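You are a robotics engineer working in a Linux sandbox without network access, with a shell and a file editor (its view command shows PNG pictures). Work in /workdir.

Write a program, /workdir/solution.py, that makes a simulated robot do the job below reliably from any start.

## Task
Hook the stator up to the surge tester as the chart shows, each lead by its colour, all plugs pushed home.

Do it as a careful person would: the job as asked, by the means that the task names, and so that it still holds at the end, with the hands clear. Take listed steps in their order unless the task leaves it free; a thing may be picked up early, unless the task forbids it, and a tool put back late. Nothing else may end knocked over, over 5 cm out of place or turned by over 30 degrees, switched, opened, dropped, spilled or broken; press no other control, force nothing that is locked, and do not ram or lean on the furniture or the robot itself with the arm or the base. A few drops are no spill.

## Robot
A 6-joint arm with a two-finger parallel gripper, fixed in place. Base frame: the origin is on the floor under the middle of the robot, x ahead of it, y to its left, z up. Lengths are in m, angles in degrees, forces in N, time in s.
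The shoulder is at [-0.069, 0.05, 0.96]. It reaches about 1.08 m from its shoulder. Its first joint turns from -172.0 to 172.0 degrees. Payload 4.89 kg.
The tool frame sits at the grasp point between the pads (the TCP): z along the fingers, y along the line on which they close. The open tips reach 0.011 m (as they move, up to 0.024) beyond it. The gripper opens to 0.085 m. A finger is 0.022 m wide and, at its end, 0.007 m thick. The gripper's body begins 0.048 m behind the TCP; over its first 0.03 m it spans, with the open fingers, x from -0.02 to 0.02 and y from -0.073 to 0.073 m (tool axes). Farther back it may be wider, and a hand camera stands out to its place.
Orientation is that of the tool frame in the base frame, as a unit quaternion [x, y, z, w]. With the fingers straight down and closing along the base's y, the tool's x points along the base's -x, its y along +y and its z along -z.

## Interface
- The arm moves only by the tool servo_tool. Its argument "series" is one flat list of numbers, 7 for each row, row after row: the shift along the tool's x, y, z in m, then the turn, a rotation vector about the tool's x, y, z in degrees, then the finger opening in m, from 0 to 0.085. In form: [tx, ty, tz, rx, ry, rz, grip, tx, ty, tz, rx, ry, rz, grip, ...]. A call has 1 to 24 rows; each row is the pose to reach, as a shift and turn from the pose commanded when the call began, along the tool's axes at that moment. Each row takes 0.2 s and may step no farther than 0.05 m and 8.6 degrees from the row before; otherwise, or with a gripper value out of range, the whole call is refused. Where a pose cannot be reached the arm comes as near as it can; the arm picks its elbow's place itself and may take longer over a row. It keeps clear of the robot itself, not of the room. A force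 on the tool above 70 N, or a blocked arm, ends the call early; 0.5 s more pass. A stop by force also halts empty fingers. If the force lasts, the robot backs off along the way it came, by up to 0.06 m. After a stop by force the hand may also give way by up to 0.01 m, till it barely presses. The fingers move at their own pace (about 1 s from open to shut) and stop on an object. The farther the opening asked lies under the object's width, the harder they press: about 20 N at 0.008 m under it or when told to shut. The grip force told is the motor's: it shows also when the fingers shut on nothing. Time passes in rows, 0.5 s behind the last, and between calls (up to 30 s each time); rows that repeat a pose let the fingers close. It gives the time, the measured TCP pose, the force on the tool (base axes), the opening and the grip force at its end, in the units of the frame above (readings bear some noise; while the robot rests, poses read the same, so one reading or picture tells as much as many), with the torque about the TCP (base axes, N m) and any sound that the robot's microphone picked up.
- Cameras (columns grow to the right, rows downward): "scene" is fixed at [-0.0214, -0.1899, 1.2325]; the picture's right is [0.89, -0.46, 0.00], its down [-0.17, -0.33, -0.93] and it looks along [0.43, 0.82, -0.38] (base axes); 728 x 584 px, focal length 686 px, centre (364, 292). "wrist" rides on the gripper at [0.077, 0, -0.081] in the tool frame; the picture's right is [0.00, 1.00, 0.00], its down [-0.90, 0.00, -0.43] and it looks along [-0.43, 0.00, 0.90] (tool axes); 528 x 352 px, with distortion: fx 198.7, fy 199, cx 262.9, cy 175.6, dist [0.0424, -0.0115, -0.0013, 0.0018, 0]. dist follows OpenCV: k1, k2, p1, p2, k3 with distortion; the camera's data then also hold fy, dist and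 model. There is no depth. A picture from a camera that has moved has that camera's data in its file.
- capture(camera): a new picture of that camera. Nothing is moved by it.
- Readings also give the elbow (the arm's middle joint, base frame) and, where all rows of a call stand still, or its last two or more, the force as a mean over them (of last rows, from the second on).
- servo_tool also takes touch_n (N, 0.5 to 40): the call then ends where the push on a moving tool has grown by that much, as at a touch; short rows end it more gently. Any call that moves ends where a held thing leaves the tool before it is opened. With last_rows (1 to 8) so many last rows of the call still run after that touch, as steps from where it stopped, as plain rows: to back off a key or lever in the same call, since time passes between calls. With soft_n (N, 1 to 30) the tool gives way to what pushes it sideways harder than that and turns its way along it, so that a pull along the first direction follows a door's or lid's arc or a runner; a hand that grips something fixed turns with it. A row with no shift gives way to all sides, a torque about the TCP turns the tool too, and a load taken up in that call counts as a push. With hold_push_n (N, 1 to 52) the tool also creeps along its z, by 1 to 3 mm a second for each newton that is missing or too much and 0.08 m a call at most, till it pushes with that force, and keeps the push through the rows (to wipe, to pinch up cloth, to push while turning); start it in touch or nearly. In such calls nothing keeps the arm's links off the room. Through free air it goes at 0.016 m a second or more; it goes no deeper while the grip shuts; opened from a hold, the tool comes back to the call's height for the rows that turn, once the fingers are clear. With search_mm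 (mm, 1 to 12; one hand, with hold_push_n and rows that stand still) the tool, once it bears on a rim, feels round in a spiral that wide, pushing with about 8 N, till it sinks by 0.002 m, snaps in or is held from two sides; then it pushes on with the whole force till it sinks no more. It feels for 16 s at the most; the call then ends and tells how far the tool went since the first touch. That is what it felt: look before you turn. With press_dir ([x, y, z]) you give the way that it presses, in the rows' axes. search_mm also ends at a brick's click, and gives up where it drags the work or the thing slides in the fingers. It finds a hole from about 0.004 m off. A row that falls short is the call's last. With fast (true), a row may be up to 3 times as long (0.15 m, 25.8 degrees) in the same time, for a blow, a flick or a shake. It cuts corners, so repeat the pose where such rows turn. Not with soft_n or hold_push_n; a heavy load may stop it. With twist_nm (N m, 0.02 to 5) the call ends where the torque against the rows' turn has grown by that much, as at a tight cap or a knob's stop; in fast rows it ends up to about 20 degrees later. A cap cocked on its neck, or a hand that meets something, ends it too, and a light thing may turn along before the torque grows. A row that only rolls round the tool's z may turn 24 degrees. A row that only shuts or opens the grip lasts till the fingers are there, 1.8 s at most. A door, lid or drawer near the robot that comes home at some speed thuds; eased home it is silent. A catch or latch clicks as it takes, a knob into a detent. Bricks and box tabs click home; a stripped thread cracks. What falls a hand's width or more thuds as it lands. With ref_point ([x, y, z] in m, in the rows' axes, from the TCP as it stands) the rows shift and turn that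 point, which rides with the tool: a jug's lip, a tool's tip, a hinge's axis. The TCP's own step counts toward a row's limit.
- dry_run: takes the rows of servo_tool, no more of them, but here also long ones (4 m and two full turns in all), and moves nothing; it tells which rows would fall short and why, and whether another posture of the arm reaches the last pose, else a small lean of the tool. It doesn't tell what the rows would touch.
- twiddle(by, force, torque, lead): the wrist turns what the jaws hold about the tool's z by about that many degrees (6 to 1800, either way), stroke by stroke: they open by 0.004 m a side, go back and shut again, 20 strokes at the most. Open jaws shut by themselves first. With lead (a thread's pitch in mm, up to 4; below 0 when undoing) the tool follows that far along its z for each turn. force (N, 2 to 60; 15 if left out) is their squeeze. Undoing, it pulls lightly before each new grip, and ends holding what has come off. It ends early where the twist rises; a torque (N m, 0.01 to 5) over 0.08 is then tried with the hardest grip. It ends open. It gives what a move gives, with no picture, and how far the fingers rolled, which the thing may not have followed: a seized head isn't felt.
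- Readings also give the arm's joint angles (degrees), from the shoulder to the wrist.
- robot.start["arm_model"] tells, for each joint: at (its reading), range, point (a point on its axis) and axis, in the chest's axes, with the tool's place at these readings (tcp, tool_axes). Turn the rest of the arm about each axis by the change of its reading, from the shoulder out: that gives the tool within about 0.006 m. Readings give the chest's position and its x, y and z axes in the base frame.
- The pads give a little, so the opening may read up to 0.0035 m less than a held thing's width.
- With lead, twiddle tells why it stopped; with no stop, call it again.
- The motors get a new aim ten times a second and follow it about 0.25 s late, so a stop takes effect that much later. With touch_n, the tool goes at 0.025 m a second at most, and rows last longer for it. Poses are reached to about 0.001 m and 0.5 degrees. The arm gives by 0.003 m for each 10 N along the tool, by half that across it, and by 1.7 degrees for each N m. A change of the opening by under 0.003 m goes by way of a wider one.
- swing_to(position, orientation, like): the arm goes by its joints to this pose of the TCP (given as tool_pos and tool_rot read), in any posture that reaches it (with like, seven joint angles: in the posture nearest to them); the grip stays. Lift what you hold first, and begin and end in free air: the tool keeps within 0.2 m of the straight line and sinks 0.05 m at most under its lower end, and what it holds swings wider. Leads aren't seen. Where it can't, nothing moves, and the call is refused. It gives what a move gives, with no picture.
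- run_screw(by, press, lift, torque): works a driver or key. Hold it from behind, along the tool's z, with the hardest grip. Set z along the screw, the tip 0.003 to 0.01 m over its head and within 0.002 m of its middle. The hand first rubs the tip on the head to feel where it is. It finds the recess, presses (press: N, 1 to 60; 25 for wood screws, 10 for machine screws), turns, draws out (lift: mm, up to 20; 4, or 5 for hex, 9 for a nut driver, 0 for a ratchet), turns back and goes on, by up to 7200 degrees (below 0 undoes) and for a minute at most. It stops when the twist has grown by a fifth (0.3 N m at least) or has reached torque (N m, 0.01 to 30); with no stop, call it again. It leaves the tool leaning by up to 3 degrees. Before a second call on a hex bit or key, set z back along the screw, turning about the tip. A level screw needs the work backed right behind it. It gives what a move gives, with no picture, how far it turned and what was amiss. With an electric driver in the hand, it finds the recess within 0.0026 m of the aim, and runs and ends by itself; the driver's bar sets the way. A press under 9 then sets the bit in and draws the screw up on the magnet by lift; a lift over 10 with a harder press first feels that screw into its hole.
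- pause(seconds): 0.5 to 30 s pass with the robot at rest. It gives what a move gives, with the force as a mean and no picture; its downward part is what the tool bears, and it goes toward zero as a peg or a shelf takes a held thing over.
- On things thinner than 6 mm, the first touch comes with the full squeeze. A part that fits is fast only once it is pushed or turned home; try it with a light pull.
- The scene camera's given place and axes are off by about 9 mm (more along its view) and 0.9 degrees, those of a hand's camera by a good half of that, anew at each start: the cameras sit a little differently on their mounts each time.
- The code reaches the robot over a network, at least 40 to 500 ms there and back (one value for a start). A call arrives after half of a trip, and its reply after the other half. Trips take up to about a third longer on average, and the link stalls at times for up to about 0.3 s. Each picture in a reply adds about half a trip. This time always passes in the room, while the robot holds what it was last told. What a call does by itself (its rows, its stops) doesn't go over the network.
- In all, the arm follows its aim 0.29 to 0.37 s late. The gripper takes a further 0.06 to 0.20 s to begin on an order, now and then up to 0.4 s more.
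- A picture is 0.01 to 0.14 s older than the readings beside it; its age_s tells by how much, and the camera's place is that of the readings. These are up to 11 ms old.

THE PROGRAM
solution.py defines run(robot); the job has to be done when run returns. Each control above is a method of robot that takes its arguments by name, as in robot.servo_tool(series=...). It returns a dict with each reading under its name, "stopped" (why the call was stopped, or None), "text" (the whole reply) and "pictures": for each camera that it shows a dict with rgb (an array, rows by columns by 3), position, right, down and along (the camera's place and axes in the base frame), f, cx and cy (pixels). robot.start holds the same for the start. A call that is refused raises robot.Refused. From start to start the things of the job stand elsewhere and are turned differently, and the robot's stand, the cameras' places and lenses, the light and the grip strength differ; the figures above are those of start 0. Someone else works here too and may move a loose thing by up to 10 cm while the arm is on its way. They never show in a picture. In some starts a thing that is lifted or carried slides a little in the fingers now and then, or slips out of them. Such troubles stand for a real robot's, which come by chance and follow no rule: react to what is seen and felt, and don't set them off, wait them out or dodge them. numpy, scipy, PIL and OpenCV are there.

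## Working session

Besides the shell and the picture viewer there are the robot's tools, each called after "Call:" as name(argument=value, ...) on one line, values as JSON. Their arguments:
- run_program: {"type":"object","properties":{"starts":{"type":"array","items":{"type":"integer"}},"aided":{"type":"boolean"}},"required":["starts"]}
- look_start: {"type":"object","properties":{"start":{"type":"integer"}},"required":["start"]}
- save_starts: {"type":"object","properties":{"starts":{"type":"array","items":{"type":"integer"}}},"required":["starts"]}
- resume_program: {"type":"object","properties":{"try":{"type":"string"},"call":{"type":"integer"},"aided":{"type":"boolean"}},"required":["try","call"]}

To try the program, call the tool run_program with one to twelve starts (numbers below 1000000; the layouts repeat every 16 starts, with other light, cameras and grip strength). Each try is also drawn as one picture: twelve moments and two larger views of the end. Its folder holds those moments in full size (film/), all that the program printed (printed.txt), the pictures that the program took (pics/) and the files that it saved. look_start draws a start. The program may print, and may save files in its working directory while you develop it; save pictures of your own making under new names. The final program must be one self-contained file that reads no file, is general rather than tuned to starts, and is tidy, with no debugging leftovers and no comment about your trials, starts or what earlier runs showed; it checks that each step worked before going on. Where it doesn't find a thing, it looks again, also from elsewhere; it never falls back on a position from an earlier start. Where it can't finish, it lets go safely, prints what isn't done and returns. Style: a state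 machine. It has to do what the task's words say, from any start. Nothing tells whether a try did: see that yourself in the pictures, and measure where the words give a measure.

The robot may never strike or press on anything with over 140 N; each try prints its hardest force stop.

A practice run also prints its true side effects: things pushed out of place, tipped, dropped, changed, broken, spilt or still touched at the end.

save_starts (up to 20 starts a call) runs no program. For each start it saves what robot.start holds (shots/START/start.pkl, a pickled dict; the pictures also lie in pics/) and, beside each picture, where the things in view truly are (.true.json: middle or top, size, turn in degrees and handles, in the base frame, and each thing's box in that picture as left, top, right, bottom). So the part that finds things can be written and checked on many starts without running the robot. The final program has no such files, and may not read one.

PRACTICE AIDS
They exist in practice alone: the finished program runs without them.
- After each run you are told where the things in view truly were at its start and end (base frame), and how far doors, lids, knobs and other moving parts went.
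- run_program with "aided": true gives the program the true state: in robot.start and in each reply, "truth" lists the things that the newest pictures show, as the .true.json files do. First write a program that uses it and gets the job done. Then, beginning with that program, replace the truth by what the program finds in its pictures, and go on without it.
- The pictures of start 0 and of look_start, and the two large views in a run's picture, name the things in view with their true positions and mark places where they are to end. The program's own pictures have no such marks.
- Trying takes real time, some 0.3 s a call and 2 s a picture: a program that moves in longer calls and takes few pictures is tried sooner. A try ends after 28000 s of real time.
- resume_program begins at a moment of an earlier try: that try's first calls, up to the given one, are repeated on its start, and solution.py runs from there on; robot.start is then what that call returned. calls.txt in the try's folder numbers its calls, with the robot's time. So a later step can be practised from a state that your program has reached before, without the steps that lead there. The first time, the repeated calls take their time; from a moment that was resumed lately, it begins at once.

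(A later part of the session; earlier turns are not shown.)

```bash
cd /workdir && ls && wc -l src/*.py && cat src/p6_job.py
```

```text
dev
pics
runs
shots
solution.py
src
start0
tmp
   221 src/p1_base.py
   228 src/p2_panel.py
   362 src/p3_leads.py
   160 src/p4_arm.py
   266 src/p5_plan.py
   726 src/p6_job.py
  1963 total


# ---------------------------------------------------------------- the job

# The chart's wiring as colour: (tester's socket, stator's socket), and the sockets' labels from left to right.
CHART = {"red": ("A", "U"), "yellow": ("B", "V"), "blue": ("C", "W"),
         "black": ("SENSE", "TH"), "green": ("EARTH", "FRAME")}
LABELS = (("A", "B", "C", "SENSE", "EARTH"), ("W", "FRAME", "U", "TH", "V"))
WIDE_OPEN = 0.085
CARRY_Z, SIGHT_Z, CLEAR_Z = BENCH_Z + 0.062, BENCH_Z + 0.125, BENCH_Z + 0.26
PUSH_FORCE, PUSH_STIFFNESS = 16.0, 3000.0
SIDESTEPS = ((0.0, 0.0), (-0.05, 0.1), (0.05, -0.1), (-0.1, -0.05), (0.03, 0.15))
MOST_STEPS, MOST_ROUNDS, MOST_PEELS, MOST_TROUBLES = 900, 5, 12, 6


class Socket:
    """A socket, and the colour of the plug that belongs in it."""

    def __init__(self, panel, index, label, colour):
        self.panel, self.index, self.label, self.colour = panel, index, label, colour
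        self.goes, self.times_put_off = Counter(), 0

    @property
    def place(self):
        return self.panel.socket(self.index)

    @property
    def yaw(self):
        return self.panel.yaw

    def plug(self, out=0.0):
        """The plug as it sits here, `out` short of home."""
        return Plug(self.colour, self.place - (BODY_HALF + out) * heading(self.yaw), self.yaw)


class Job:
    """A state machine: each state is a method that returns the next state; `finish` is the last."""

    def __init__(self, robot):
        self.robot, self.arm = robot, Arm(robot)
        self.panels = [Panel("tester", shades=(1.0, 0.6, 0.17), most_pull=25.0, depth=0.17, height=0.125),
                       Panel("stator", shades=(0.35, 1.0, 0.2), most_pull=45.0, depth=0.19, height=0.075,
                             tower=(0.012, 0.19, 0.09, 0.185))]
        self.sockets = [Socket(panel, labels.index(ends[side]), ends[side], colour)
                        for colour, ends in CHART.items()
                        for side, (panel, labels) in enumerate(zip(self.panels, LABELS))]
        self.seated, self.put_off = [], []  # sockets that have their plugs, and those left for later
        self.proud = {}  # socket: how far its plug stands out
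        self.loose, self.snagged = {}, set()  # colour: plugs on the bench; colours whose lead was felt to hang
        self.plan = Planner(self.arm, self.panels, self.seated)
        self.area = self.first_view = self.overview = self.close_up = None
        self.plug = self.socket = self.pinch = self.hold = None  # the work in hand
        self.roll, self.rounds, self.astray = 0.0, 0, False
        self.tried_spots, self.goes = [], Counter()

    def run(self):
        state = self.find_bench
        for _ in range(MOST_STEPS):
            if state == self.finish:
                break
            try:
                state = state()
            except (self.robot.Refused, ValueError, IndexError, cv2.error) as trouble:
                print(f"Step {state.__name__} failed: {trouble}")
                self.goes["trouble"] += 1
                state = self.start_over if self.goes["trouble"] <= MOST_TROUBLES else self.finish
        self.finish()

    # ------------------------------------------------------------ steps that states share

    def may_retry(self, what, limit):
        """Count one more go at something for the chosen socket; tells whether it is within the limit."""
        self.socket.goes[what] += 1
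        return self.socket.goes[what] <= limit

    def take_up_again(self, sockets):
        """Give these sockets a fresh set of goes."""
        for socket in sockets:
            socket.goes.clear()
        self.put_off = [socket for socket in self.put_off if socket not in sockets]

    def sidestep(self, what, yaw):
        """A shift of the viewpoint that differs each time that something is looked for."""
        ahead, aside = SIDESTEPS[self.goes[what] % len(SIDESTEPS)]
        self.goes[what] += 1
        return ahead * heading(yaw) + aside * left_of(yaw)

    def travel(self, goal, opening):
        """Take the empty hand to a goal over everything on the bench, feeling its way on the last stretch down."""
        arm = self.arm
        if all(panel.pose is not None for panel in self.panels):
            rise, over, _ = self.plan.way_over(arm.pose, goal, max(opening, arm.opening))
        else:
            rise, over = arm.pose.raised_to(CLEAR_Z), goal.raised_to(CLEAR_Z)
        if rise.place[2] > arm.pose.place[2] + 0.005:
            arm.follow([rise])
        arm.grip = opening
        if not arm.follow([over]) and (arm.reply["stopped"] or not arm.swing(over)):
            return False
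        return over.place[2] < goal.place[2] + 0.001 or arm.follow([goal], touch_n=8)

    def look_at(self, target, poses, opening=WIDE_OPEN):
        """A view from the first of these poses that has room and is in reach.

        If none will do, they are swung about the target toward the robot and drawn back from it.
        """
        axis = left_of(np.arctan2(target[1], target[0]))
        changes = sorted(((swing, back) for swing in range(0, 41, 8) for back in np.arange(0, 0.17, 0.02)),
                         key=lambda change: change[0] / 8 + change[1] / 0.03)
        for (swing, back), pose in product(changes, poses):
            rotation, sight = turn(-rad(swing) * axis), pose.carry(CAMERA_MOUNT) - target
            offset = pose.place - target + back * sight / np.linalg.norm(sight)
            pose = Pose.from_axes(target + rotation @ offset, rotation @ pose.axes)
            if self.plan.room(pose, opening) > 0.02 and self.arm.reaches(pose):
                self.travel(pose, opening)
                break
        return self.arm.look()

    def look_from(self, camera, yaw, tilt, roll=0.0):
        """A view of the bench from this camera place, or from as near it as room and reach allow."""
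        pose = Pose.with_camera_at(camera, yaw, tilt, roll)
        sight = pose.axes @ CAMERA_SIGHT
        return self.look_at(camera + sight * (BENCH_Z + SOCKET_HEIGHT - camera[2]) / sight[2], [pose])

    def leads_in(self, view, hand_margin=2):
        return LeadView(view, self.panels, hand_margin)

    def map_of(self, views, middle, half_size):
        bench = BenchMap([self.leads_in(view) for view in views], middle, half_size)
        bench.cut_off(self.plan.edge_distance(bench.grid) < 0)
        return bench

    def open_sockets(self, colour):
        return [socket for socket in self.sockets if socket.colour == colour and socket not in self.seated]

    def anchor(self, colour):
        """Where the lead's other plug is seated, if it is."""
        return next((socket.place for socket in self.seated if socket.colour == colour), None)

    def loose_plugs(self, bench, colour):
        """The plugs of a colour on a map, leaving out the seated ones."""
        def is_seated(plug):
            return any(np.linalg.norm(np.cross(ray / np.linalg.norm(ray), socket.plug().place - plug.place)) < 0.018
                       for socket in self.seated if socket.colour == colour
                       for ray in (seen.view.place - plug.place for seen in bench.views))

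        return [plug for plug in bench.plugs(colour) if not is_seated(plug)]

    def find_again(self, bench):
        """Update the chosen plug from a new map; returns how far it was from where it was thought to be, or None."""
        old = self.plug
        found = [plug for plug in self.loose_plugs(bench, old.colour) if np.linalg.norm(plug.place - old.place) < 0.15]
        if not found:
            return None
        self.close_up = bench
        self.replace_plug(min(found[:2], key=lambda plug: np.linalg.norm(plug.place - old.place)))
        return np.linalg.norm(self.plug.along(0.03) - old.along(0.03)) + np.linalg.norm(self.plug.place - old.place)

    def replace_plug(self, plug):
        known = self.loose[plug.colour]
        known[known.index(self.plug)] = plug
        self.plug = plug

    def map_around_plug(self):
        """Map the chosen plug with a good stretch of its cable; tells whether it is still there."""
        middle, yaw = at_height(self.plug.along(-0.05), BENCH_Z), self.plan.yaw
        view = self.look_from(middle - 0.04 * heading(yaw) + 0.24 * UP, yaw, rad(-10))
        return self.find_again(self.map_of([view], middle, 0.3)) is not None

    def touch_down(self, pinch):
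        """Bring the finger tips down and just off again; returns how far above the bench they met something."""
        arm = self.arm
        arm.grip = pinch.opening
        if arm.settle(pinch.pose.shifted(0.022 * UP), touch_n=4) and arm.nudge(-0.017 * UP, 0.005, touch_n=3):
            arm.nudge(-0.009 * UP, 0.0012, touch_n=2)
        height = arm.pose.place[2] - pinch.pose.place[2]
        arm.nudge((max(arm.force[2], 0.0) / 3300 + 0.0007) * UP)
        return height

    def pinch_cable(self, pinch):
        """Come down around a cable and shut the fingers; tells whether they have it."""
        if not self.travel(pinch.pose.shifted(0.05 * UP), pinch.opening) or self.touch_down(pinch) > 0.0045:
            return False
        self.arm.set_grip(0.0)
        return 0.002 < self.arm.opening < 0.0095

    def haul(self, goal, most):
        """Pull a pinched cable to a place, swinging round where it is taut; tells whether the hand got there."""
        arm, taut, stalls = self.arm, False, 0
        for _ in range(60):
            way, pull = at_height(goal - arm.pose.place, 0.0), at_height(arm.force, 0.0)
            distance, tension = np.linalg.norm(way), np.linalg.norm(pull)
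            if distance < 0.012:
                return True
            if arm.opening < 0.0015 or stalls > 5:
                break
            if not taut:
                taut = not arm.nudge(way, 0.01, touch_n=8)
                continue
            step = way / distance * 0.008
            if tension > 4:
                outward = -pull / tension
                step -= outward * max(step @ outward - (most - tension) / PUSH_STIFFNESS, 0.0)
            if self.plan.room(arm.pose.shifted(step), 0.003) < 0.002:
                break
            stalls = stalls + 1 if np.linalg.norm(step) < 0.0015 else 0
            arm.nudge(step, 0.004)
            taut = np.linalg.norm(arm.force) > 3
        return False

    def draw(self, hook):
        """Set the shut fingers down behind a cable and draw them back."""
        arm, ahead = self.arm, heading(hook.pose.yaw)
        if self.travel(hook.pose.shifted(0.05 * UP), 0.0) and self.touch_down(hook) < 0.003:
            arm.nudge(-hook.stroke * ahead, 0.005, touch_n=6)
            arm.nudge(0.004 * ahead + 0.003 * UP)
        else:
            self.tried_spots.append(hook.pose.place)
        self.withdraw()

    def shift_cable(self, pinch, end):
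        """Pinch a cable and lay it down where the hand's pose is `end`; tells whether it got there."""
        arm, arrived = self.arm, False
        self.tried_spots.append(pinch.pose.place)
        if self.pinch_cable(pinch):
            arrived = arm.follow([pinch.pose.shifted(0.016 * UP), end.shifted(0.016 * UP)], 0.01, touch_n=5)
            self.lower_to(pinch.pose.place[2] + 0.001)
        self.let_go(pinch.opening)
        self.withdraw()
        return arrived

    def still_held(self):
        """Whether the fingers are as far apart as a plug's body is wide."""
        return 0.0105 < self.arm.opening < 0.0145

    def lower_to(self, z):
        self.arm.nudge(min(z - self.arm.pose.place[2], 0.0) * UP, 0.003, touch_n=2.5)

    def let_go(self, opening=RELEASE):
        self.arm.set_grip(opening)
        self.hold = None

    def withdraw(self):
        self.arm.follow([self.arm.pose.raised_to(BENCH_Z + 0.1)], 0.02)

    def free_hand(self):
        """Lay down what the hand holds and raise it clear."""
        if self.arm.grip == 0.0:
            self.lower_to(BENCH_Z + 0.03)
            self.let_go()
        self.arm.follow([self.arm.pose.raised_to(CLEAR_Z)])

    def before_socket(self, z, tilt=None):
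        """The hand's pose that has the held plug well before its socket at this height."""
        return self.hold.pose_for(at_height(self.socket.plug(STAND_OFF).place, z), self.socket.yaw, tilt=tilt)

    def short_of_home(self):
        """How far the held plug has yet to go into its socket."""
        return (self.socket.plug().place - self.hold.plug(self.arm.pose).place) @ heading(self.socket.yaw)

    # ------------------------------------------------------------ finding things

    def find_bench(self):
        """Find the leads in the first pictures, or else by looking round from where the hand is."""
        arm = self.arm
        views = [] if self.area else [View(picture) for picture in self.robot.start["pictures"].values()]
        self.area = find_work_area(views) if views else None
        for _ in range(6):
            if self.area:
                return self.find_panels
            pose = Pose(arm.pose.raised_to(CLEAR_Z).place, arm.pose.yaw + rad(60), rad(15))
            if arm.reaches(pose) and self.travel(pose, WIDE_OPEN):
                views.append(arm.look())
            self.area = find_work_area(views + [View(self.robot.capture(camera="scene")["pictures"]["scene"])])
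        return self.find_panels if self.area else self.finish

    def find_panels(self):
        """Find both faces from above the leads."""
        middle, yaw = self.area
        if self.goes["panels"] >= 2 * len(SIDESTEPS):
            return self.finish
        camera = middle - 0.11 * heading(yaw) + 0.3 * UP + self.sidestep("panels", yaw)
        self.travel(Pose.with_camera_at(camera, yaw, rad(22)), WIDE_OPEN)
        self.first_view = self.arm.look()
        if all([panel.search(self.first_view, middle + 0.15 * heading(yaw), yaw)
                or (panel.labels and panel.is_in_place(self.first_view)) for panel in self.panels]):
            self.astray, self.goes["panels"] = False, 0
            return self.scan if all(panel.labels for panel in self.panels) else self.measure_panels
        return self.find_panels if self.goes["panels"] % len(SIDESTEPS) else self.find_bench

    def measure_panels(self):
        """See each face from three sides, to fix the faces and the hand camera's mount together."""
        seen = [panel.sight(self.first_view, 0.008) for panel in self.panels]
        mount, miss = self.arm.mount, np.inf
        for panel in self.panels:
            for swing, tilt, roll, distance in ((-30, 15, -10, 0.24), (0, 30, 0, 0.22), (30, 15, 10, 0.24)):
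                yaw, tilt, roll = panel.yaw + rad(swing), rad(tilt), rad(roll)
                sight = hand_axes(yaw, tilt, roll) @ CAMERA_SIGHT
                view = self.look_from(panel.pose[:3] - distance * sight, yaw, tilt, roll)
                for other, sightings in zip(self.panels, seen):
< truncated lines 317-433 >
...peel; where the hand has no room at it, draw it into the open first."""
        self.goes["peel"] += 1
        for plug, panel in self.pinned():
            self.goes[self.end_of(plug, panel)] += 1
            self.plug, self.pinch = plug, self.plan.peel(plug, panel, self.overview, self.tried_spots)
            if self.pinch:
                return self.peel
            hook = self.plan.hook(plug, self.overview, self.tried_spots, pinned=True)
            if hook:
                self.draw(hook)
                return self.scan
        return self.choose

    def peel(self):
        """Peel a lead out from under a box that stands on it."""
        arm, pinch = self.arm, self.pinch
        self.tried_spots.append(pinch.pose.place)
        if self.pinch_cable(pinch):
            start, clear, end = pinch.way
            arm.nudge((start.place[2] - arm.pose.place[2]) * UP, 0.005, touch_n=8)
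            if self.haul(clear.place, pinch.most_pull):
                self.haul(end.place, pinch.most_pull)
            if self.plan.way_is_clear([arm.pose, clear], 0.003, 0.008):
                arm.follow([clear], 0.02, touch_n=6)
            self.lower_to(pinch.pose.place[2] + 0.002)
        self.let_go(pinch.opening)
        self.withdraw()
        self.snagged.discard(self.plug.colour)
        return self.find_panels

    def draw_out(self):
        """Hook a cable that lies too near the boxes and draw it into the open."""
        if not self.map_around_plug():
            return self.scan
        hook = self.plan.hook(self.plug, self.close_up, self.tried_spots)
        if hook is None or not self.may_retry("draw", 6):
            return self.postpone
        self.draw(hook)
        return self.inspect

    def tow(self):
        """Take a hemmed-in plug by its cable to a free spot."""
        if not self.map_around_plug():
            return self.scan
        plug = self.plug
        pinch = self.plan.cable_pinch(plug, self.close_up, self.tried_spots)
        spot = self.plan.free_spot(plug, self.close_up, self.anchor(plug.colour), towed=True)
        if pinch is None or spot is None:
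            return self.draw_out
        if not self.may_retry("tow", 4):
            return self.postpone
        end = pinch.pose.shifted(at_height(spot.place - plug.place, 0.0))
        if not self.plan.way_is_clear([pinch.pose, end], pinch.opening, 0.005):
            return self.draw_out
        if self.shift_cable(pinch, end):
            self.replace_plug(spot)
        return self.inspect

    def fetch(self):
        """Follow the cable from a seated plug and pull in its other end, which is hidden or hangs over the edge."""
        socket, inward = self.socket, heading(self.plan.yaw)
        middle = at_height(socket.place, BENCH_Z) - 0.17 * inward
        view = self.look_from(middle + 0.3 * UP + 0.5 * self.sidestep("fetch", self.plan.yaw), self.plan.yaw, rad(-8))
        bench = self.map_of([view], middle, 0.4)
        seated = Plug(socket.colour, view.on_level(view.project(socket.plug().place), REST_Z)[0], socket.yaw)
        cable = bench.cable(seated, LEAD_LENGTH)[::-1]
        if len(cable) > 30:
            end = Plug(socket.colour, cable[0], 0.0)
            end.cable = cable[:-20]
            pinch = self.plan.cable_pinch(end, bench, self.tried_spots)
            goal = pinch and self.plan.pull_in(pinch, cable[0])
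            if goal:
                self.shift_cable(pinch, goal)
        return self.scan

    def grasp(self):
        """Look once more from the grasp's own direction, come down around the plug and shut the fingers."""
        arm = self.arm
        if not self.may_retry("grasp", 6):
            return self.postpone
        if not self.travel(self.pinch.pose.shifted(0.05 * UP), self.pinch.opening):
            return self.find_panels
        plug, agreement = fit_lying_plug(self.close_up.views + [self.leads_in(arm.look())], self.plug)
        self.pinch = self.plan.grasp(plug, self.close_up, 0.002)
        if agreement < 0.5 or self.pinch is None:
            return self.inspect
        if plug.place[2] < REST_Z + 0.0015:
            plug = Plug(plug.colour, at_height(plug.place, REST_Z), plug.yaw)
        height = self.touch_down(self.pinch)
        if height < 0.007:
            arm.set_grip(0.0)
            if arm.opening > 0.0142:
                self.let_go(self.pinch.opening)
                arm.nudge((0.005 - height) * UP)
                arm.set_grip(0.0)
                height = 0.005
        if height >= 0.007 or not 0.0105 < arm.opening < 0.0142:
            hindered = arm.opening > 0.0105
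            self.let_go(self.pinch.opening)
            self.withdraw()
            return self.tow if hindered else self.inspect
        self.hold = Hold(Plug(plug.colour, plug.place, arm.pose.yaw, plug.pitch), arm.pose)
        self.hold.place[1] = 0.0
        shallowness = height - (plug.place[2] - REST_Z)
        if shallowness > 0.0035 or (shallowness > 0.0015 and self.may_retry("deepen", 2)):
            return self.put_down
        return self.carry

    def give_back(self):
        """Map what lies under the hand, so that the plug can be put down there."""
        self.close_up = self.map_of([self.arm.look()], self.arm.pose.place, 0.2)
        return self.put_down

    def put_down(self):
        """Lay the held plug on a free spot, to take it afresh."""
        arm = self.arm
        plug = self.hold.plug(arm.pose)
        spot = self.plan.free_spot(plug, self.close_up, self.anchor(plug.colour)) or plug
        lifted = arm.pose.shifted(max(REST_Z + 0.02 - plug.place[2], 0.0) * UP)
        goal = Pose(lifted.place + at_height(spot.place - plug.place, 0.0), spot.yaw, rad(20))
        arm.follow([lifted] + (self.plan.way_round(lifted, goal, self.hold) or []), 0.02, touch_n=4)
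        self.lower_to(arm.pose.place[2] + REST_Z - self.hold.plug(arm.pose).place[2])
        plug = self.hold.plug(arm.pose)
        self.replace_plug(Plug(plug.colour, at_height(plug.place, REST_Z), plug.yaw))
        self.let_go()
        self.withdraw()
        return self.find_panels if self.astray or self.plug.colour in self.snagged else self.inspect

    def lost(self):
        """The plug has left the fingers. They may still have its cable, and it may have stayed in its socket."""
        if self.arm.opening > 0.002 and self.plan.room_above(self.arm.pose.shifted(-0.05 * UP), RELEASE) > 0.005:
            self.lower_to(BENCH_Z + 0.04)
        self.let_go()
        self.withdraw()
        self.review(self.socket.panel)
        return self.scan

    def start_over(self):
        """After a step that could not be carried out: free the hand and look at everything afresh."""
        self.free_hand()
        return self.find_panels if self.area else self.find_bench

    # ------------------------------------------------------------ plugging in

    def carry(self):
        """Lift the plug and bring it high before its socket."""
        arm = self.arm
        lifted = arm.pose.shifted(max(CARRY_Z - self.hold.plug(arm.pose).place[2], 0.0) * UP)
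        way = self.plan.way_round(lifted, self.before_socket(SIGHT_Z, rad(31)), self.hold)
        arrived = way is not None and arm.follow([lifted] + way, 0.02, touch_n=4)
        if not self.still_held():
            return self.lost
        if not arrived:
            self.snagged.add(self.plug.colour)
        return self.sight_socket if arrived else self.give_back

    def sight_socket(self):
        """See past the fingers that the box is still in its place, and follow it if it is not."""
        panel = self.socket.panel
        if panel.is_in_place(view := self.arm.look()):
            return self.aim
        if self.may_retry("follow", 3) and panel.search(view, self.plan.front, self.plan.yaw):
            return self.carry
        self.astray = True
        return self.give_back

    def aim(self):
        """Measure the plug in the hand with the bench behind it, then set the pin before the hole."""
        arm, socket = self.arm, self.socket
        arm.follow([self.before_socket(CARRY_Z, rad(3))], 0.02, touch_n=4)
        if not self.still_held():
            return self.lost
        hold, agreement = self.hold.refit(self.leads_in(arm.look(), 0))
        if agreement < 0.5:
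            return self.give_back
        thought, seen = self.hold.plug(arm.pose), hold.plug(arm.pose)
        if max(np.linalg.norm(seen.along(end) - thought.along(end)) for end in (-0.013, 0.026)) > 0.0028:
            self.hold = hold
        self.hold.place[1] = hold.place[1]
        self.roll = self.plan.roll_at(socket, self.hold)
        if self.roll is None:
            return self.give_back
        near, before = (self.hold.pose_for(socket.plug(PIN_LENGTH + out).place, socket.yaw, self.roll)
                        for out in (0.008, 0.004))
        way = [self.hold.pose_for(at_height(socket.plug(0.06).place, CARRY_Z), socket.yaw, self.roll),
               near.shifted((CARRY_Z - socket.place[2]) * UP), near]
        return self.push_home if arm.follow(way, 0.02, touch_n=4) and arm.settle(before) else self.back_off

    def back_off(self):
        """Take the plug back from a socket that it has not gone into."""
        arm, socket = self.arm, self.socket
        out = arm.pose.shifted(-0.022 * heading(socket.yaw))
        arm.follow([out, out.shifted(0.02 * UP - 0.03 * heading(socket.yaw))], 0.01, touch_n=14)
        if not self.still_held():
            return self.lost
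        socket.goes["miss"] += 1
        return self.carry if socket.goes["miss"] % 2 else self.give_back

    def press(self):
        """Push the held plug on until it bottoms, easing off any side load; tells whether it snapped in on the way.

        The force stays under what would shift the box. A weak grip may slide along the plug before it is reached.
        """
        arm, ahead = self.arm, heading(self.socket.yaw)
        limit = -0.008
        for _ in range(10):
            if arm.heard("snap"):
                limit = max(limit, self.short_of_home() - 0.004)
            if -arm.force @ ahead > PUSH_FORCE - 1.5 or self.short_of_home() < limit or not self.still_held():
                break
            arm.nudge((PUSH_FORCE * ahead + arm.force) / PUSH_STIFFNESS, 0.0015, rest=2)
        arm.nudge(min(arm.force @ ahead + 2, 0) / PUSH_STIFFNESS * ahead, 0.003, rest=2)
        return arm.heard("snap") and self.short_of_home() < PIN_LENGTH - 0.004

    def push_home(self):
        """Feel the pin into the hole and push until the plug snaps in."""
        arm, ahead = self.arm, heading(self.socket.yaw)
        arm.sounds.clear()
        arm.nudge((self.short_of_home() - 0.005) * ahead, 0.002, touch_n=3)
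        if self.short_of_home() > PIN_LENGTH - 0.004:
            arm.nudge(np.zeros(3), rest=4, hold_push_n=9, search_mm=5, press_dir=(ahead @ arm.pose.axes).tolist())
        if not self.still_held() or self.short_of_home() > PIN_LENGTH - 0.0025 or not self.press():
            return self.back_off
        self.seated.append(self.socket)
        self.loose[self.plug.colour].remove(self.plug)
        self.take_up_again([socket for socket in self.put_off if socket.times_put_off < 3])
        return self.release

    def reseat(self):
        """Take hold of a plug that stands proud of its socket and push it on."""
        arm = self.arm
        socket, gap = self.proud.popitem()
        self.socket = socket
        lying = Plug(socket.colour, (0.0, 0.0, REST_Z), 0.0)
        hold = Hold(lying, tips_on_bench(lying.along(-0.0015), 0.0, rad(20)))
        self.seated.remove(socket)
        self.roll = self.plan.roll_at(socket, hold)
        self.seated.append(socket)
        if self.roll is None:
            return self.choose
        pose = hold.pose_for(socket.plug(gap).place, socket.yaw, self.roll)
        way_in = self.way_out(pose)[::-1]
        if not self.travel(way_in[0], RELEASE):
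            return self.choose
        if arm.follow(way_in[1:], 0.02, touch_n=4) and arm.settle(pose, touch_n=3):
            arm.set_grip(0.0)
            self.hold = hold
            arm.sounds.clear()
            if self.still_held():
                self.press()
        return self.release

    def way_out(self, pose):
        """The poses by which the open hand leaves a seated plug."""
        ahead = heading(self.socket.yaw)
        up = turn(ahead * self.roll) @ UP
        return [pose.shifted(0.025 * up - 0.004 * ahead), pose.shifted(0.06 * up - 0.03 * ahead)]

    def release(self):
        """Let go of a seated plug and leave it upward."""
        self.let_go()
        self.arm.follow(self.way_out(self.arm.pose), 0.02)
        return self.choose

    # ------------------------------------------------------------ the end

    def check(self):
        """Look at every socket; start another round while anything is left to do."""
        self.rounds += 1
        self.take_up_again(self.sockets)
        for panel in self.panels:
            self.review(panel)
        if self.rounds >= MOST_ROUNDS or (len(self.seated) == len(self.sockets) and not self.proud):
            return self.finish
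        return self.scan if len(self.seated) < len(self.sockets) else self.reseat

    def review(self, panel):
        """Look at a panel's sockets, from elsewhere if need be, and see which have their plugs."""
        for _ in SIDESTEPS:
            camera = at_height(panel.pose[:3], BENCH_Z + 0.2) - 0.14 * heading(panel.yaw)
            view = self.look_from(camera + 0.3 * self.sidestep(panel.name, panel.yaw), panel.yaw, rad(8))
            if panel.is_in_place(view) or panel.search(view, self.plan.front, self.plan.yaw):
                rings = [right for _, right, rise, _ in panel.sight(view, 0.003) if not rise]
                seen = self.leads_in(view)
                for socket in self.sockets:
                    if socket.panel is panel:
                        self.judge(socket, any(np.isclose(rings, (socket.index - 2) * SOCKET_PITCH)), seen)
                return

    def judge(self, socket, ring_shows, seen):
        """Put the record of a socket right where a view clearly tells otherwise."""
        gap, agreement = fit_seated_plug(seen, socket.plug())
        if socket in self.seated and ring_shows and agreement < 0.45:
            self.seated.remove(socket)
        elif socket not in self.seated and not ring_shows and agreement > 0.75:
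            self.seated.append(socket)
            self.proud[socket] = max(gap, 0.0)
        elif socket in self.seated and agreement > 0.5 and gap > 0.003:
            self.proud[socket] = gap

    def finish(self):
        """Leave the hand empty and clear, and tell what is not done."""
        self.free_hand()
        missing = [f"{socket.colour} plug in {socket.label}" for socket in self.sockets
                   if socket not in self.seated or socket in self.proud]
        print("Not done: " + ", ".join(missing) if missing else "All ten plugs are home.")


def run(robot):
    Job(robot).run()
```

```bash
cd /workdir && sed -n 312,440p src/p6_job.py
```

```text
        """Map the bench before the boxes and find the loose plugs."""
        front, yaw = self.plan.front, self.plan.yaw
        middle = front - 0.17 * heading(yaw) + 0.31 * UP + 0.6 * self.sidestep("plugs", yaw)
        cameras = sorted((middle + side * left_of(yaw) for side in (-0.24, 0.24)),
                         key=lambda camera: np.linalg.norm(camera - self.arm.pose.place))
        views = [self.look_from(camera, yaw, rad(-8)) for camera in (cameras[0], middle, cameras[1])]
        self.overview = bench = self.map_of(views, front - 0.1 * heading(yaw), 0.52)
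        if self.plan.edge is None:
            self.plan.edge = bench.front_edge(front, yaw)
            bench.cut_off(self.plan.edge_distance(bench.grid) < 0)
        self.loose = {colour: self.loose_plugs(bench, colour)[:len(self.open_sockets(colour))] for colour in COLOURS}
        clutter = bench.clutter([plug for plugs in self.loose.values() for plug in plugs])
        clutter = clutter[np.abs((clutter - front) @ left_of(yaw)) > PANEL_WIDTH + 0.02]
        self.plan.clutter = KDTree(clutter[:, :2]) if len(clutter) else None
        if self.pinned() and self.goes["peel"] < MOST_PEELS:
            return self.free_lead
        for socket in self.seated if self.rounds else ():
            for other in self.open_sockets(socket.colour):
                self.socket, missing = socket, not self.loose[socket.colour]
                if (missing or other.times_put_off > 2) and self.may_retry("fetch", 3 if missing else 1):
                    return self.fetch
        return self.choose

    def pinned(self):
        """The (plug, panel) whose cable runs under that box: the lead least far under first, by its deeper end."""
        found = [(plug, panel) for colour, plugs in self.loose.items() for plug in plugs
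                 for panel in [min(self.panels, key=lambda panel: panel.distance(plug.cable[-1]))]
                 if len(plug.cable) < 85 and panel.distance(plug.cable[-1]) < 0.02
                 and (panel.is_raised() or colour in self.snagged)
                 and (self.anchor(colour) is None or np.linalg.norm(plug.cable[-1] - self.anchor(colour)) > 0.08)]
        depths = {plug: panel.local(plug.cable[-1])[0] + 0.1 * panel.local(plug.place)[0] for plug, panel in found}

        def order(entry):
            deepest = max(depth for plug, depth in depths.items() if plug.colour == entry[0].colour)
            return self.goes[self.end_of(*entry)] // 3, deepest, -depths[entry[0]]

        return sorted(found, key=order)

    @staticmethod
    def end_of(plug, panel):
        """A name for one end of a pinned lead."""
        return f"{plug.colour} {'left' if panel.local(plug.place)[1] > 0 else 'right'}"

    def socket_for(self, plug):
        """The left plug of a lead goes to the left socket, the right one to the right."""
        across = left_of(self.plan.yaw)
        sockets = sorted(self.open_sockets(plug.colour), key=lambda socket: socket.place @ across)
        pair = sorted(self.loose[plug.colour], key=lambda other: other.place @ across)
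        if len(pair) == len(sockets):
            return sockets[pair.index(plug)]
        return min(sockets, key=lambda socket: np.linalg.norm(socket.place - plug.place))

    def choose(self):
        """Take next the plug that lies nearest the boxes, unless that would swing its fellow off the bench."""
        def order(plug):
            before = (self.plan.front - plug.place) @ heading(self.plan.yaw)
            return (min(self.plan.box_distance(plug.place), 0.1) + 0.2 * self.plan.box_distance(plug.along(-0.1))
                    + 0.5 * before)

        if self.proud:
            return self.reseat
        plugs = [plug for plugs in self.loose.values() for plug in plugs if self.socket_for(plug) not in self.put_off]
        if not plugs:
            return self.check
        self.snagged.clear()
        self.plug = min(plugs, key=order)
        outer = min((plug for plug in plugs if plug.colour == self.plug.colour),
                    key=lambda plug: self.plan.edge_distance(plug.place))
        if self.plan.edge_distance(outer.place) < 0.045:
            self.plug = outer
        self.socket = self.socket_for(self.plug)
        return self.inspect

    def postpone(self):
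        """Leave the chosen socket till other plugs are out of the way."""
        self.put_off.append(self.socket)
        self.socket.times_put_off += 1
        return self.choose

    def inspect(self):
        """Look at the chosen plug from close above and a little aside, and decide how to get it."""
        plug = self.plug
        if not self.may_retry("inspect", 16):
            return self.postpone
        above = at_height(plug.along(-0.05), BENCH_Z + 0.17)
        cameras = sorted((above + side * left_of(plug.yaw) for side in (-0.06, 0.06)),
                         key=lambda camera: camera @ heading(self.plan.yaw))
        view = self.look_at(plug.place, [Pose.with_camera_at(camera, plug.yaw, rad(-4)) for camera in cameras], 0.03)
        moved = self.find_again(self.map_of([view], plug.along(-0.02), 0.2))
        if moved is None:
            if not self.may_retry("find", 4):
                return self.postpone
            return self.inspect if self.socket.goes["find"] % 2 and self.map_around_plug() else self.find_panels
        if moved > 0.06:
            return self.inspect
        plug, bench = self.plug, self.close_up
        self.pinch = self.plan.grasp(plug, bench)
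        if self.pinch is None:
            return self.draw_out if self.plan.box_distance(plug.place) < 0.1 else self.tow
        over_it = bench.read(bench.others(plug.colour), laid(patch(range(-10, 12), (0,)), plug.place, plug.yaw))
        return self.tow if over_it.max() > 0.7 and self.may_retry("uncover", 2) else self.grasp

    # ------------------------------------------------------------ getting hold of a plug

    def free_lead(self):
        """Choose an end of a pinned lead to peel; where the hand has no room at it, draw it into the open first."""
        self.goes["peel"] += 1
        for plug, panel in self.pinned():
            self.goes[self.end_of(plug, panel)] += 1
            self.plug, self.pinch = plug, self.plan.peel(plug, panel, self.overview, self.tried_spots)
            if self.pinch:
                return self.peel
            hook = self.plan.hook(plug, self.overview, self.tried_spots, pinned=True)
            if hook:
                self.draw(hook)
                return self.scan
        return self.choose

    def peel(self):
        """Peel a lead out from under a box that stands on it."""
        arm, pinch = self.arm, self.pinch
        self.tried_spots.append(pinch.pose.place)
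        if self.pinch_cable(pinch):
            start, clear, end = pinch.way
            arm.nudge((start.place[2] - arm.pose.place[2]) * UP, 0.005, touch_n=8)
            if self.haul(clear.place, pinch.most_pull):
                self.haul(end.place, pinch.most_pull)
            if self.plan.way_is_clear([arm.pose, clear], 0.003, 0.008):
                arm.follow([clear], 0.02, touch_n=6)
```

```bash
cd /workdir && cat src/p5_plan.py
```

```text
# ---------------------------------------------------------------- where the hand may go

FINGER_HALF_WIDTH, FINGER_THICKNESS = 0.011, 0.008
STAND_OFF, RELEASE = 0.085, 0.022
CLUTTER_TOP = BENCH_Z + 0.14


def patch(alongs, asides):
    """A level grid of offsets, given in millimetres."""
    return np.array([(along, aside, 0.0) for along in alongs for aside in asides]) * 0.001


def laid(offsets, place, yaw):
    return offsets @ np.array([heading(yaw), left_of(yaw), UP]) + place


def tips_on_bench(place, yaw, tilt):
    """The pose that has the middle of the nearly shut finger tips over a place and their rear edge on the bench."""
    tip = tip_reach(2 * BODY_RADIUS)
    height = BENCH_Z + tip * np.cos(tilt) + FINGER_HALF_WIDTH * abs(np.sin(tilt))
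    return Pose(at_height(place, height) - tip * np.sin(tilt) * heading(yaw), yaw, tilt)


class Pinch:
    """A pose with the finger tips on the bench, the opening to come down with, and what lies under the fingers."""

    def __init__(self, pose, opening, crowding):
        self.pose, self.opening, self.crowding = pose, opening, crowding
        self.stroke, self.way, self.most_pull = 0.0, [], 0.0


class Planner:
    """Knows the boxes, the seated plugs and the clutter, and picks poses and ways that keep clear of them."""

    def __init__(self, arm, panels, seated):
        self.arm, self.panels, self.seated = arm, panels, seated
        self.shapes = {}
        self.edge = self.clutter = None

    @property
    def front(self):
        """The point on the bench between the two faces."""
        return at_height(np.mean([panel.pose[:3] for panel in self.panels], 0), BENCH_Z)

    @property
    def yaw(self):
        """The yaw that faces both boxes."""
        across = self.panels[0].pose[:3] - self.panels[1].pose[:3]
        yaw = np.arctan2(-across[0], across[1])
        return yaw if np.cos(yaw - self.panels[0].yaw) > 0 else wrap(yaw + np.pi)

    def box_distance(self, points):
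        return np.min([panel.distance(points) for panel in self.panels], 0)

    def edge_distance(self, points):
        """How far points lie within the bench's front edge."""
        inward, offset = self.edge or (heading(self.yaw), self.front @ heading(self.yaw) - 0.4)
        return points @ inward - offset

    def distance(self, points):
        """How far points are from the boxes, the seated plugs and the clutter."""
        distance = self.box_distance(points)
        if self.clutter:
            beside = self.clutter.query(points[..., :2], distance_upper_bound=0.08)[0]
            distance = np.minimum(distance, np.hypot(beside, np.maximum(points[..., 2] - CLUTTER_TOP, 0.0)))
        for socket in self.seated:
            offsets, out = points - socket.place, -heading(socket.yaw)
            beside = offsets - np.clip(offsets @ out, 0, 0.042)[..., None] * out
            distance = np.minimum(distance, np.linalg.norm(beside, axis=-1) - BODY_RADIUS)
        return distance

    def hand(self, pose, opening):
        key = round(max(opening, 0.0), 3)
        if key not in self.shapes:
            self.shapes[key] = hand_points(key)
        return pose.carry(self.shapes[key])

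    def room(self, pose, opening, hold=None):
        """The least distance of the hand, and of a plug in it, from what stands on the bench."""
        points = self.hand(pose, opening)
        if hold:
            points = np.vstack([points, hold.plug(pose).carry(np.vstack([PLUG_BODY, PLUG_PIN]))])
        return self.distance(points).min()

    def room_above(self, pose, opening):
        """The room on the way down to a pose."""
        return min(self.room(pose.shifted(rise * UP), opening) for rise in (0.0, 0.012, 0.025, 0.05))

    def way_is_clear(self, poses, opening, margin, hold=None):
        """Whether straight moves through these poses keep the margin, or what the two ends leave of it."""
        margin = min(margin, *(self.room(pose, opening, hold) - 0.002 for pose in (poses[0], poses[-1])))
        return all(self.room(step, opening, hold) > margin
                   for start, goal in zip(poses, poses[1:]) for step in self.arm.steps(start, goal, 0.015))

    def within_reach(self, pose):
        """The pose, brought as far toward the robot as it takes for the arm to reach it."""
        inward = -heading(np.arctan2(pose.place[1], pose.place[0]))
        return next(filter(self.arm.reaches, (pose.shifted(back * inward) for back in np.arange(0, 0.2, 0.02))), pose)

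    def way_over(self, start, goal, opening):
        """Poses that take the empty hand up, across and down to a goal."""
        near = np.linalg.norm((goal.place - start.place)[:2]) < 0.06 and abs(wrap(goal.yaw - start.yaw)) < rad(30)
        for height in ([0.0] if near else []) + [0.16, 0.19, 0.25, 0.3]:
            way = [self.within_reach(pose.raised_to(BENCH_Z + height)) for pose in (start, goal)] + [goal]
            if self.way_is_clear([start] + way, opening, 0.02):
                break
        return way

    def way_round(self, start, goal, hold):
        """Poses that take a held plug to a goal at its height, round the boxes; None if there is no such way."""
        back = -heading(self.yaw)
        along, swing = goal.place - start.place, wrap(goal.yaw - start.yaw)
        along -= (along @ back) * back
        detours = [[]] + [[Pose(start.place + out * back + share * along, start.yaw + turned * swing, start.tilt)]
                          for out in (0.02, 0.04, 0.07, 0.1, 0.14, 0.18) for share in (0.4, 0.15, 0.0)
                          for turned in (0.5, 0.0)]
        for detour in detours:
            if self.way_is_clear([start] + detour + [goal], 2 * BODY_RADIUS, 0.012, hold) and all(
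                    map(self.arm.reaches, detour)):
                return detour + [goal]
        return None

    def roll_at(self, socket, hold):
        """The least roll of the hand about a held plug that leaves room to push it home and let go, or None."""
        options = []
        for roll in rad([0, 8, -8, 16, -16, 24, -24, 32, -32]):
            home = hold.pose_for(socket.plug().place, socket.yaw, roll)
            room = min(self.room(home, 2 * BODY_RADIUS), self.room(home, RELEASE))
            if room > 0.0012 and home.tilt < rad(38) and self.arm.reaches(home):
                others = min(panel.distance(self.hand(home, RELEASE)).min()
                             for panel in self.panels if panel is not socket.panel)
                options.append((abs(roll) - 40 * min(room, 0.003) - 40 * min(others, 0.008), roll))
        return min(options)[1] if options else None

    def _best(self, options, margin, suits=lambda pinch: True):
        """The cheapest of some (cost, pinch) that suits and that the arm can reach and come down to."""
        for _, pinch in sorted(options, key=lambda option: option[0]):
            if (self.room(pinch.pose, pinch.opening) > margin and self.room_above(pinch.pose, pinch.opening) > margin
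                    and self.arm.reaches(pinch.pose) and self.arm.reaches(pinch.pose.shifted(0.055 * UP))
                    and suits(pinch)):
                return pinch
        return None

    @staticmethod
    def _crowding(bench, layer, place, yaw, inner, opening):
        """How much of other leads lies where the fingers come down and shut."""
        asides = np.arange(inner * 1000, (opening / 2 + FINGER_THICKNESS) * 1000 + 1.1)
        sides = [bench.read(layer, laid(patch(range(-13, 10, 2), side * asides), place, yaw)) for side in (1, -1)]
        return float(np.sum(np.clip((np.array(sides) - 0.35) / 0.4, 0, 1))) / 20

    def grasp(self, plug, bench=None, margin=0.004):
        """How to take a plug by its body so that it can be pushed home; None if the hand has no room."""
        others = bench and bench.others(plug.colour)
        place, options = plug.along(-0.0015), []
        for skew in (0, -8, 8, -16, 16):
            yaw = plug.yaw + rad(skew)
            for play in (0.011, 0.007, 0.0045):
                opening = 2 * BODY_RADIUS + play + 0.02 * np.tan(rad(abs(skew)))
                crowding = self._crowding(bench, others, place, yaw, 0.0085, opening) if bench else 0.0
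                for tilt in (20, 25, 30):
                    cost = 3 * min(crowding, 1) + crowding + abs(skew) / 16 + (tilt - 20) / 12 + (0.011 - play) * 60
                    options.append((cost, Pinch(tips_on_bench(place, yaw, rad(tilt)), opening, crowding)))
        return self._best(options, margin)

    def cable_pinch(self, plug, bench, skip=()):
        """How to take a lead by its cable near the plug; None if no spot is free."""
        others, options = bench.others(plug.colour), []
        for index in range(3, min(len(plug.cable) - 2, 36)):
            place, along = plug.cable[index], plug.cable[index - 2] - plug.cable[index + 2]
            if bench.read(bench.cover[plug.colour], plug.cable[index - 2:index + 3]).min() < 0.3:
                continue
            repeats = sum(np.linalg.norm((place - tried)[:2]) < 0.012 for tried in skip)
            for skew, play in ((0, 0.009), (0, 0.005), (-20, 0.008), (20, 0.008)):
                yaw = np.arctan2(along[1], along[0]) + rad(skew)
                opening = 2 * CABLE_RADIUS + play + 0.02 * np.tan(rad(abs(skew)))
                crowding = self._crowding(bench, others, place, yaw, 0.0, opening)
                for tilt in (10, 25):
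                    cost = 3 * crowding + index / 12 + abs(skew) / 30 - 100 * play + tilt / 40 + 2 * repeats
                    options.append((cost, Pinch(tips_on_bench(place, yaw, rad(tilt)), opening, crowding)))
        return self._best([option for option in options if option[1].crowding < 1.2], 0.005)

    def peel(self, plug, panel, bench, skip=()):
        """How to pinch a cable near where it runs under a box, and the way that peels it out from there."""
        others, options = bench.others(plug.colour), []
        inward = -np.sign(panel.local(plug.cable[-1])[1] + 0.5 * panel.local(plug.place)[1]) * left_of(panel.yaw)
        for index in range(max(len(plug.cable) - 24, 1), len(plug.cable) - 4):
            place, along = plug.cable[index], plug.cable[max(index - 2, 0)] - plug.cable[index + 2]
            repeats = sum(np.linalg.norm((place - tried)[:2]) < 0.012 for tried in skip)
            for (skew, tilt), reverse in product(((0, 0), (0, 12), (0, 24), (-22, 0), (22, 0), (-15, 12), (15, 12)),
                                                 (0, np.pi)):
                yaw = np.arctan2(along[1], along[0]) + rad(skew) + reverse
                opening = 0.015 + 0.022 * np.tan(rad(abs(skew)))
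                crowding = self._crowding(bench, others, place, yaw, 0.002, opening)
                cost = (3 * crowding + min(index / 6, 1 + (len(plug.cable) - index) / 20) + abs(skew) / 40
                        + tilt / 40 + 2 * repeats - np.cos(yaw - panel.yaw))
                options.append((cost, Pinch(tips_on_bench(place, yaw, rad(tilt)), opening, crowding)))

        def has_way(pinch):
            start = pinch.pose.shifted(0.018 * UP)
            clear = start.shifted(-max(panel.local(start.place)[0] + 0.085, 0.0) * heading(panel.yaw))
            end = clear.shifted(-max(panel.local(clear.place)[0] + 0.15, 0.0) * heading(panel.yaw) + 0.17 * inward)
            pinch.way, pinch.most_pull = [start, clear, end], panel.most_pull
            return self.way_is_clear(pinch.way, 0.003, 0.008) and all(map(self.arm.reaches, pinch.way))

        return self._best(options, 0.005, has_way)

    def hook(self, plug, bench, skip=(), pinned=False):
        """Where shut fingers can get between a cable and the boxes, and how far to draw them back from there."""
        others, options = bench.others(plug.colour), []
        lacking = max(0.007 - self.room_above(tips_on_bench(plug.place, plug.yaw, rad(20)), 0.022), 0.008)
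        first, last = (max(len(plug.cable) - 22, 0), len(plug.cable) - 10) if pinned else (0, len(plug.cable) - 2)
        for index in range(first, min(last, first + 44)):
            place, along = plug.cable[index], plug.cable[max(index - 2, 0)] - plug.cable[index + 2]
            across = np.arctan2(along[0], -along[1])
            sides = np.array([heading(across), -heading(across)])
            across += np.pi * np.argmin(self.box_distance(place + 0.02 * sides) - 0.01 * sides @ heading(self.yaw))
            repeats = sum(np.linalg.norm((place - tried)[:2]) < 0.02 for tried in skip)
            for skew in (0, -15, 15):
                for gap in (0.005, 0.003):
                    yaw = across + rad(skew)
                    middle = place + (CABLE_RADIUS + gap + 0.01) * heading(yaw)
                    under = bench.read(others, laid(patch(range(-12, 3, 2), range(-9, 10, 2)), middle, yaw))
                    crowding = float(np.sum(np.clip((under - 0.35) / 0.4, 0, 1))) / 10
                    pinch = Pinch(tips_on_bench(middle, yaw, rad(25)), 0.0, crowding)
                    pinch.stroke = gap + (0.08 if pinned else min(0.8 * lacking + 0.001 * index, 0.07))
                    farness = (last - index if pinned else index) / 8
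                    options.append((3 * crowding + farness + abs(skew) / 30 - 100 * gap + 2 * repeats, pinch))
        return self._best(options, 0.003)

    def pull_in(self, pinch, hidden):
        """Where to take a pinched cable so that it comes far away from a place and stays on the open bench."""
        goals = [pinch.pose.shifted(length * heading(self.yaw + rad(angle)))
                 for length in (0.06, 0.1, 0.14) for angle in range(-80, 81, 20)]
        goals.sort(key=lambda goal: -np.linalg.norm(goal.place - hidden) - 0.5 * self.edge_distance(goal.place))
        return next((goal for goal in goals if self.room(goal, pinch.opening) > 0.02 and self.arm.reaches(goal)
                     and self.way_is_clear([pinch.pose, goal], pinch.opening, 0.01)), None)

    def free_spot(self, plug, bench, anchor=None, towed=False):
        """A nearby place and yaw where a plug could be grasped with ease; a towed plug must trail there unhindered."""
        others = bench.others(plug.colour)
        taken = np.max([others, bench.unseen * 0.5, (1 - bench.bare) * 0.4], 0)
        close, wide = patch(range(-24, 31, 3), range(-21, 22, 3)), patch(range(-36, 41, 4), range(-32, 33, 4))
        body, options = patch(range(-14, 19, 4), range(-6, 7, 3)), []
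        shifts = patch(range(-140, 41, 10), range(-160, 161, 10))
        for shift in shifts[-shifts[:, 0] >= np.maximum(np.abs(shifts[:, 1]), 0.03)] if towed else shifts:
            place = at_height(laid(shift, plug.place, plug.yaw), REST_Z)
            if self.edge_distance(place) < 0.05 or self.distance(place) < (0.045 if towed else 0.06):
                continue
            if anchor is not None and np.linalg.norm(place - anchor) > max(np.linalg.norm(plug.place - anchor), 0.4):
                continue
            cost = 8 * np.linalg.norm(shift)
            if towed:
                trail = laid(np.linspace(0, 1, 7)[:, None, None] * shift + body, plug.place, plug.yaw)
                cost += 40 * np.clip(bench.read(others, trail) - 0.3, 0, 1).mean() + 12 * abs(shift[1])
            for swing in (0,) if towed else (0, -25, 25):
                yaw = plug.yaw + rad(swing)
                crowding = sum(weight * np.clip(bench.read(taken, laid(zone, place, yaw)) - 0.25, 0, 1).mean()
                               for weight, zone in ((60, close), (12, wide)))
                options.append((cost + crowding + abs(swing) / 100, Plug(plug.colour, place, yaw)))
        for _, spot in sorted(options, key=lambda option: option[0])[:150]:
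            pose = tips_on_bench(spot.place, spot.yaw, rad(22))
            if self.room(pose, 0.024) > (0.01 if towed else 0.018) and self.arm.reaches(pose):
                return spot
        return None
```

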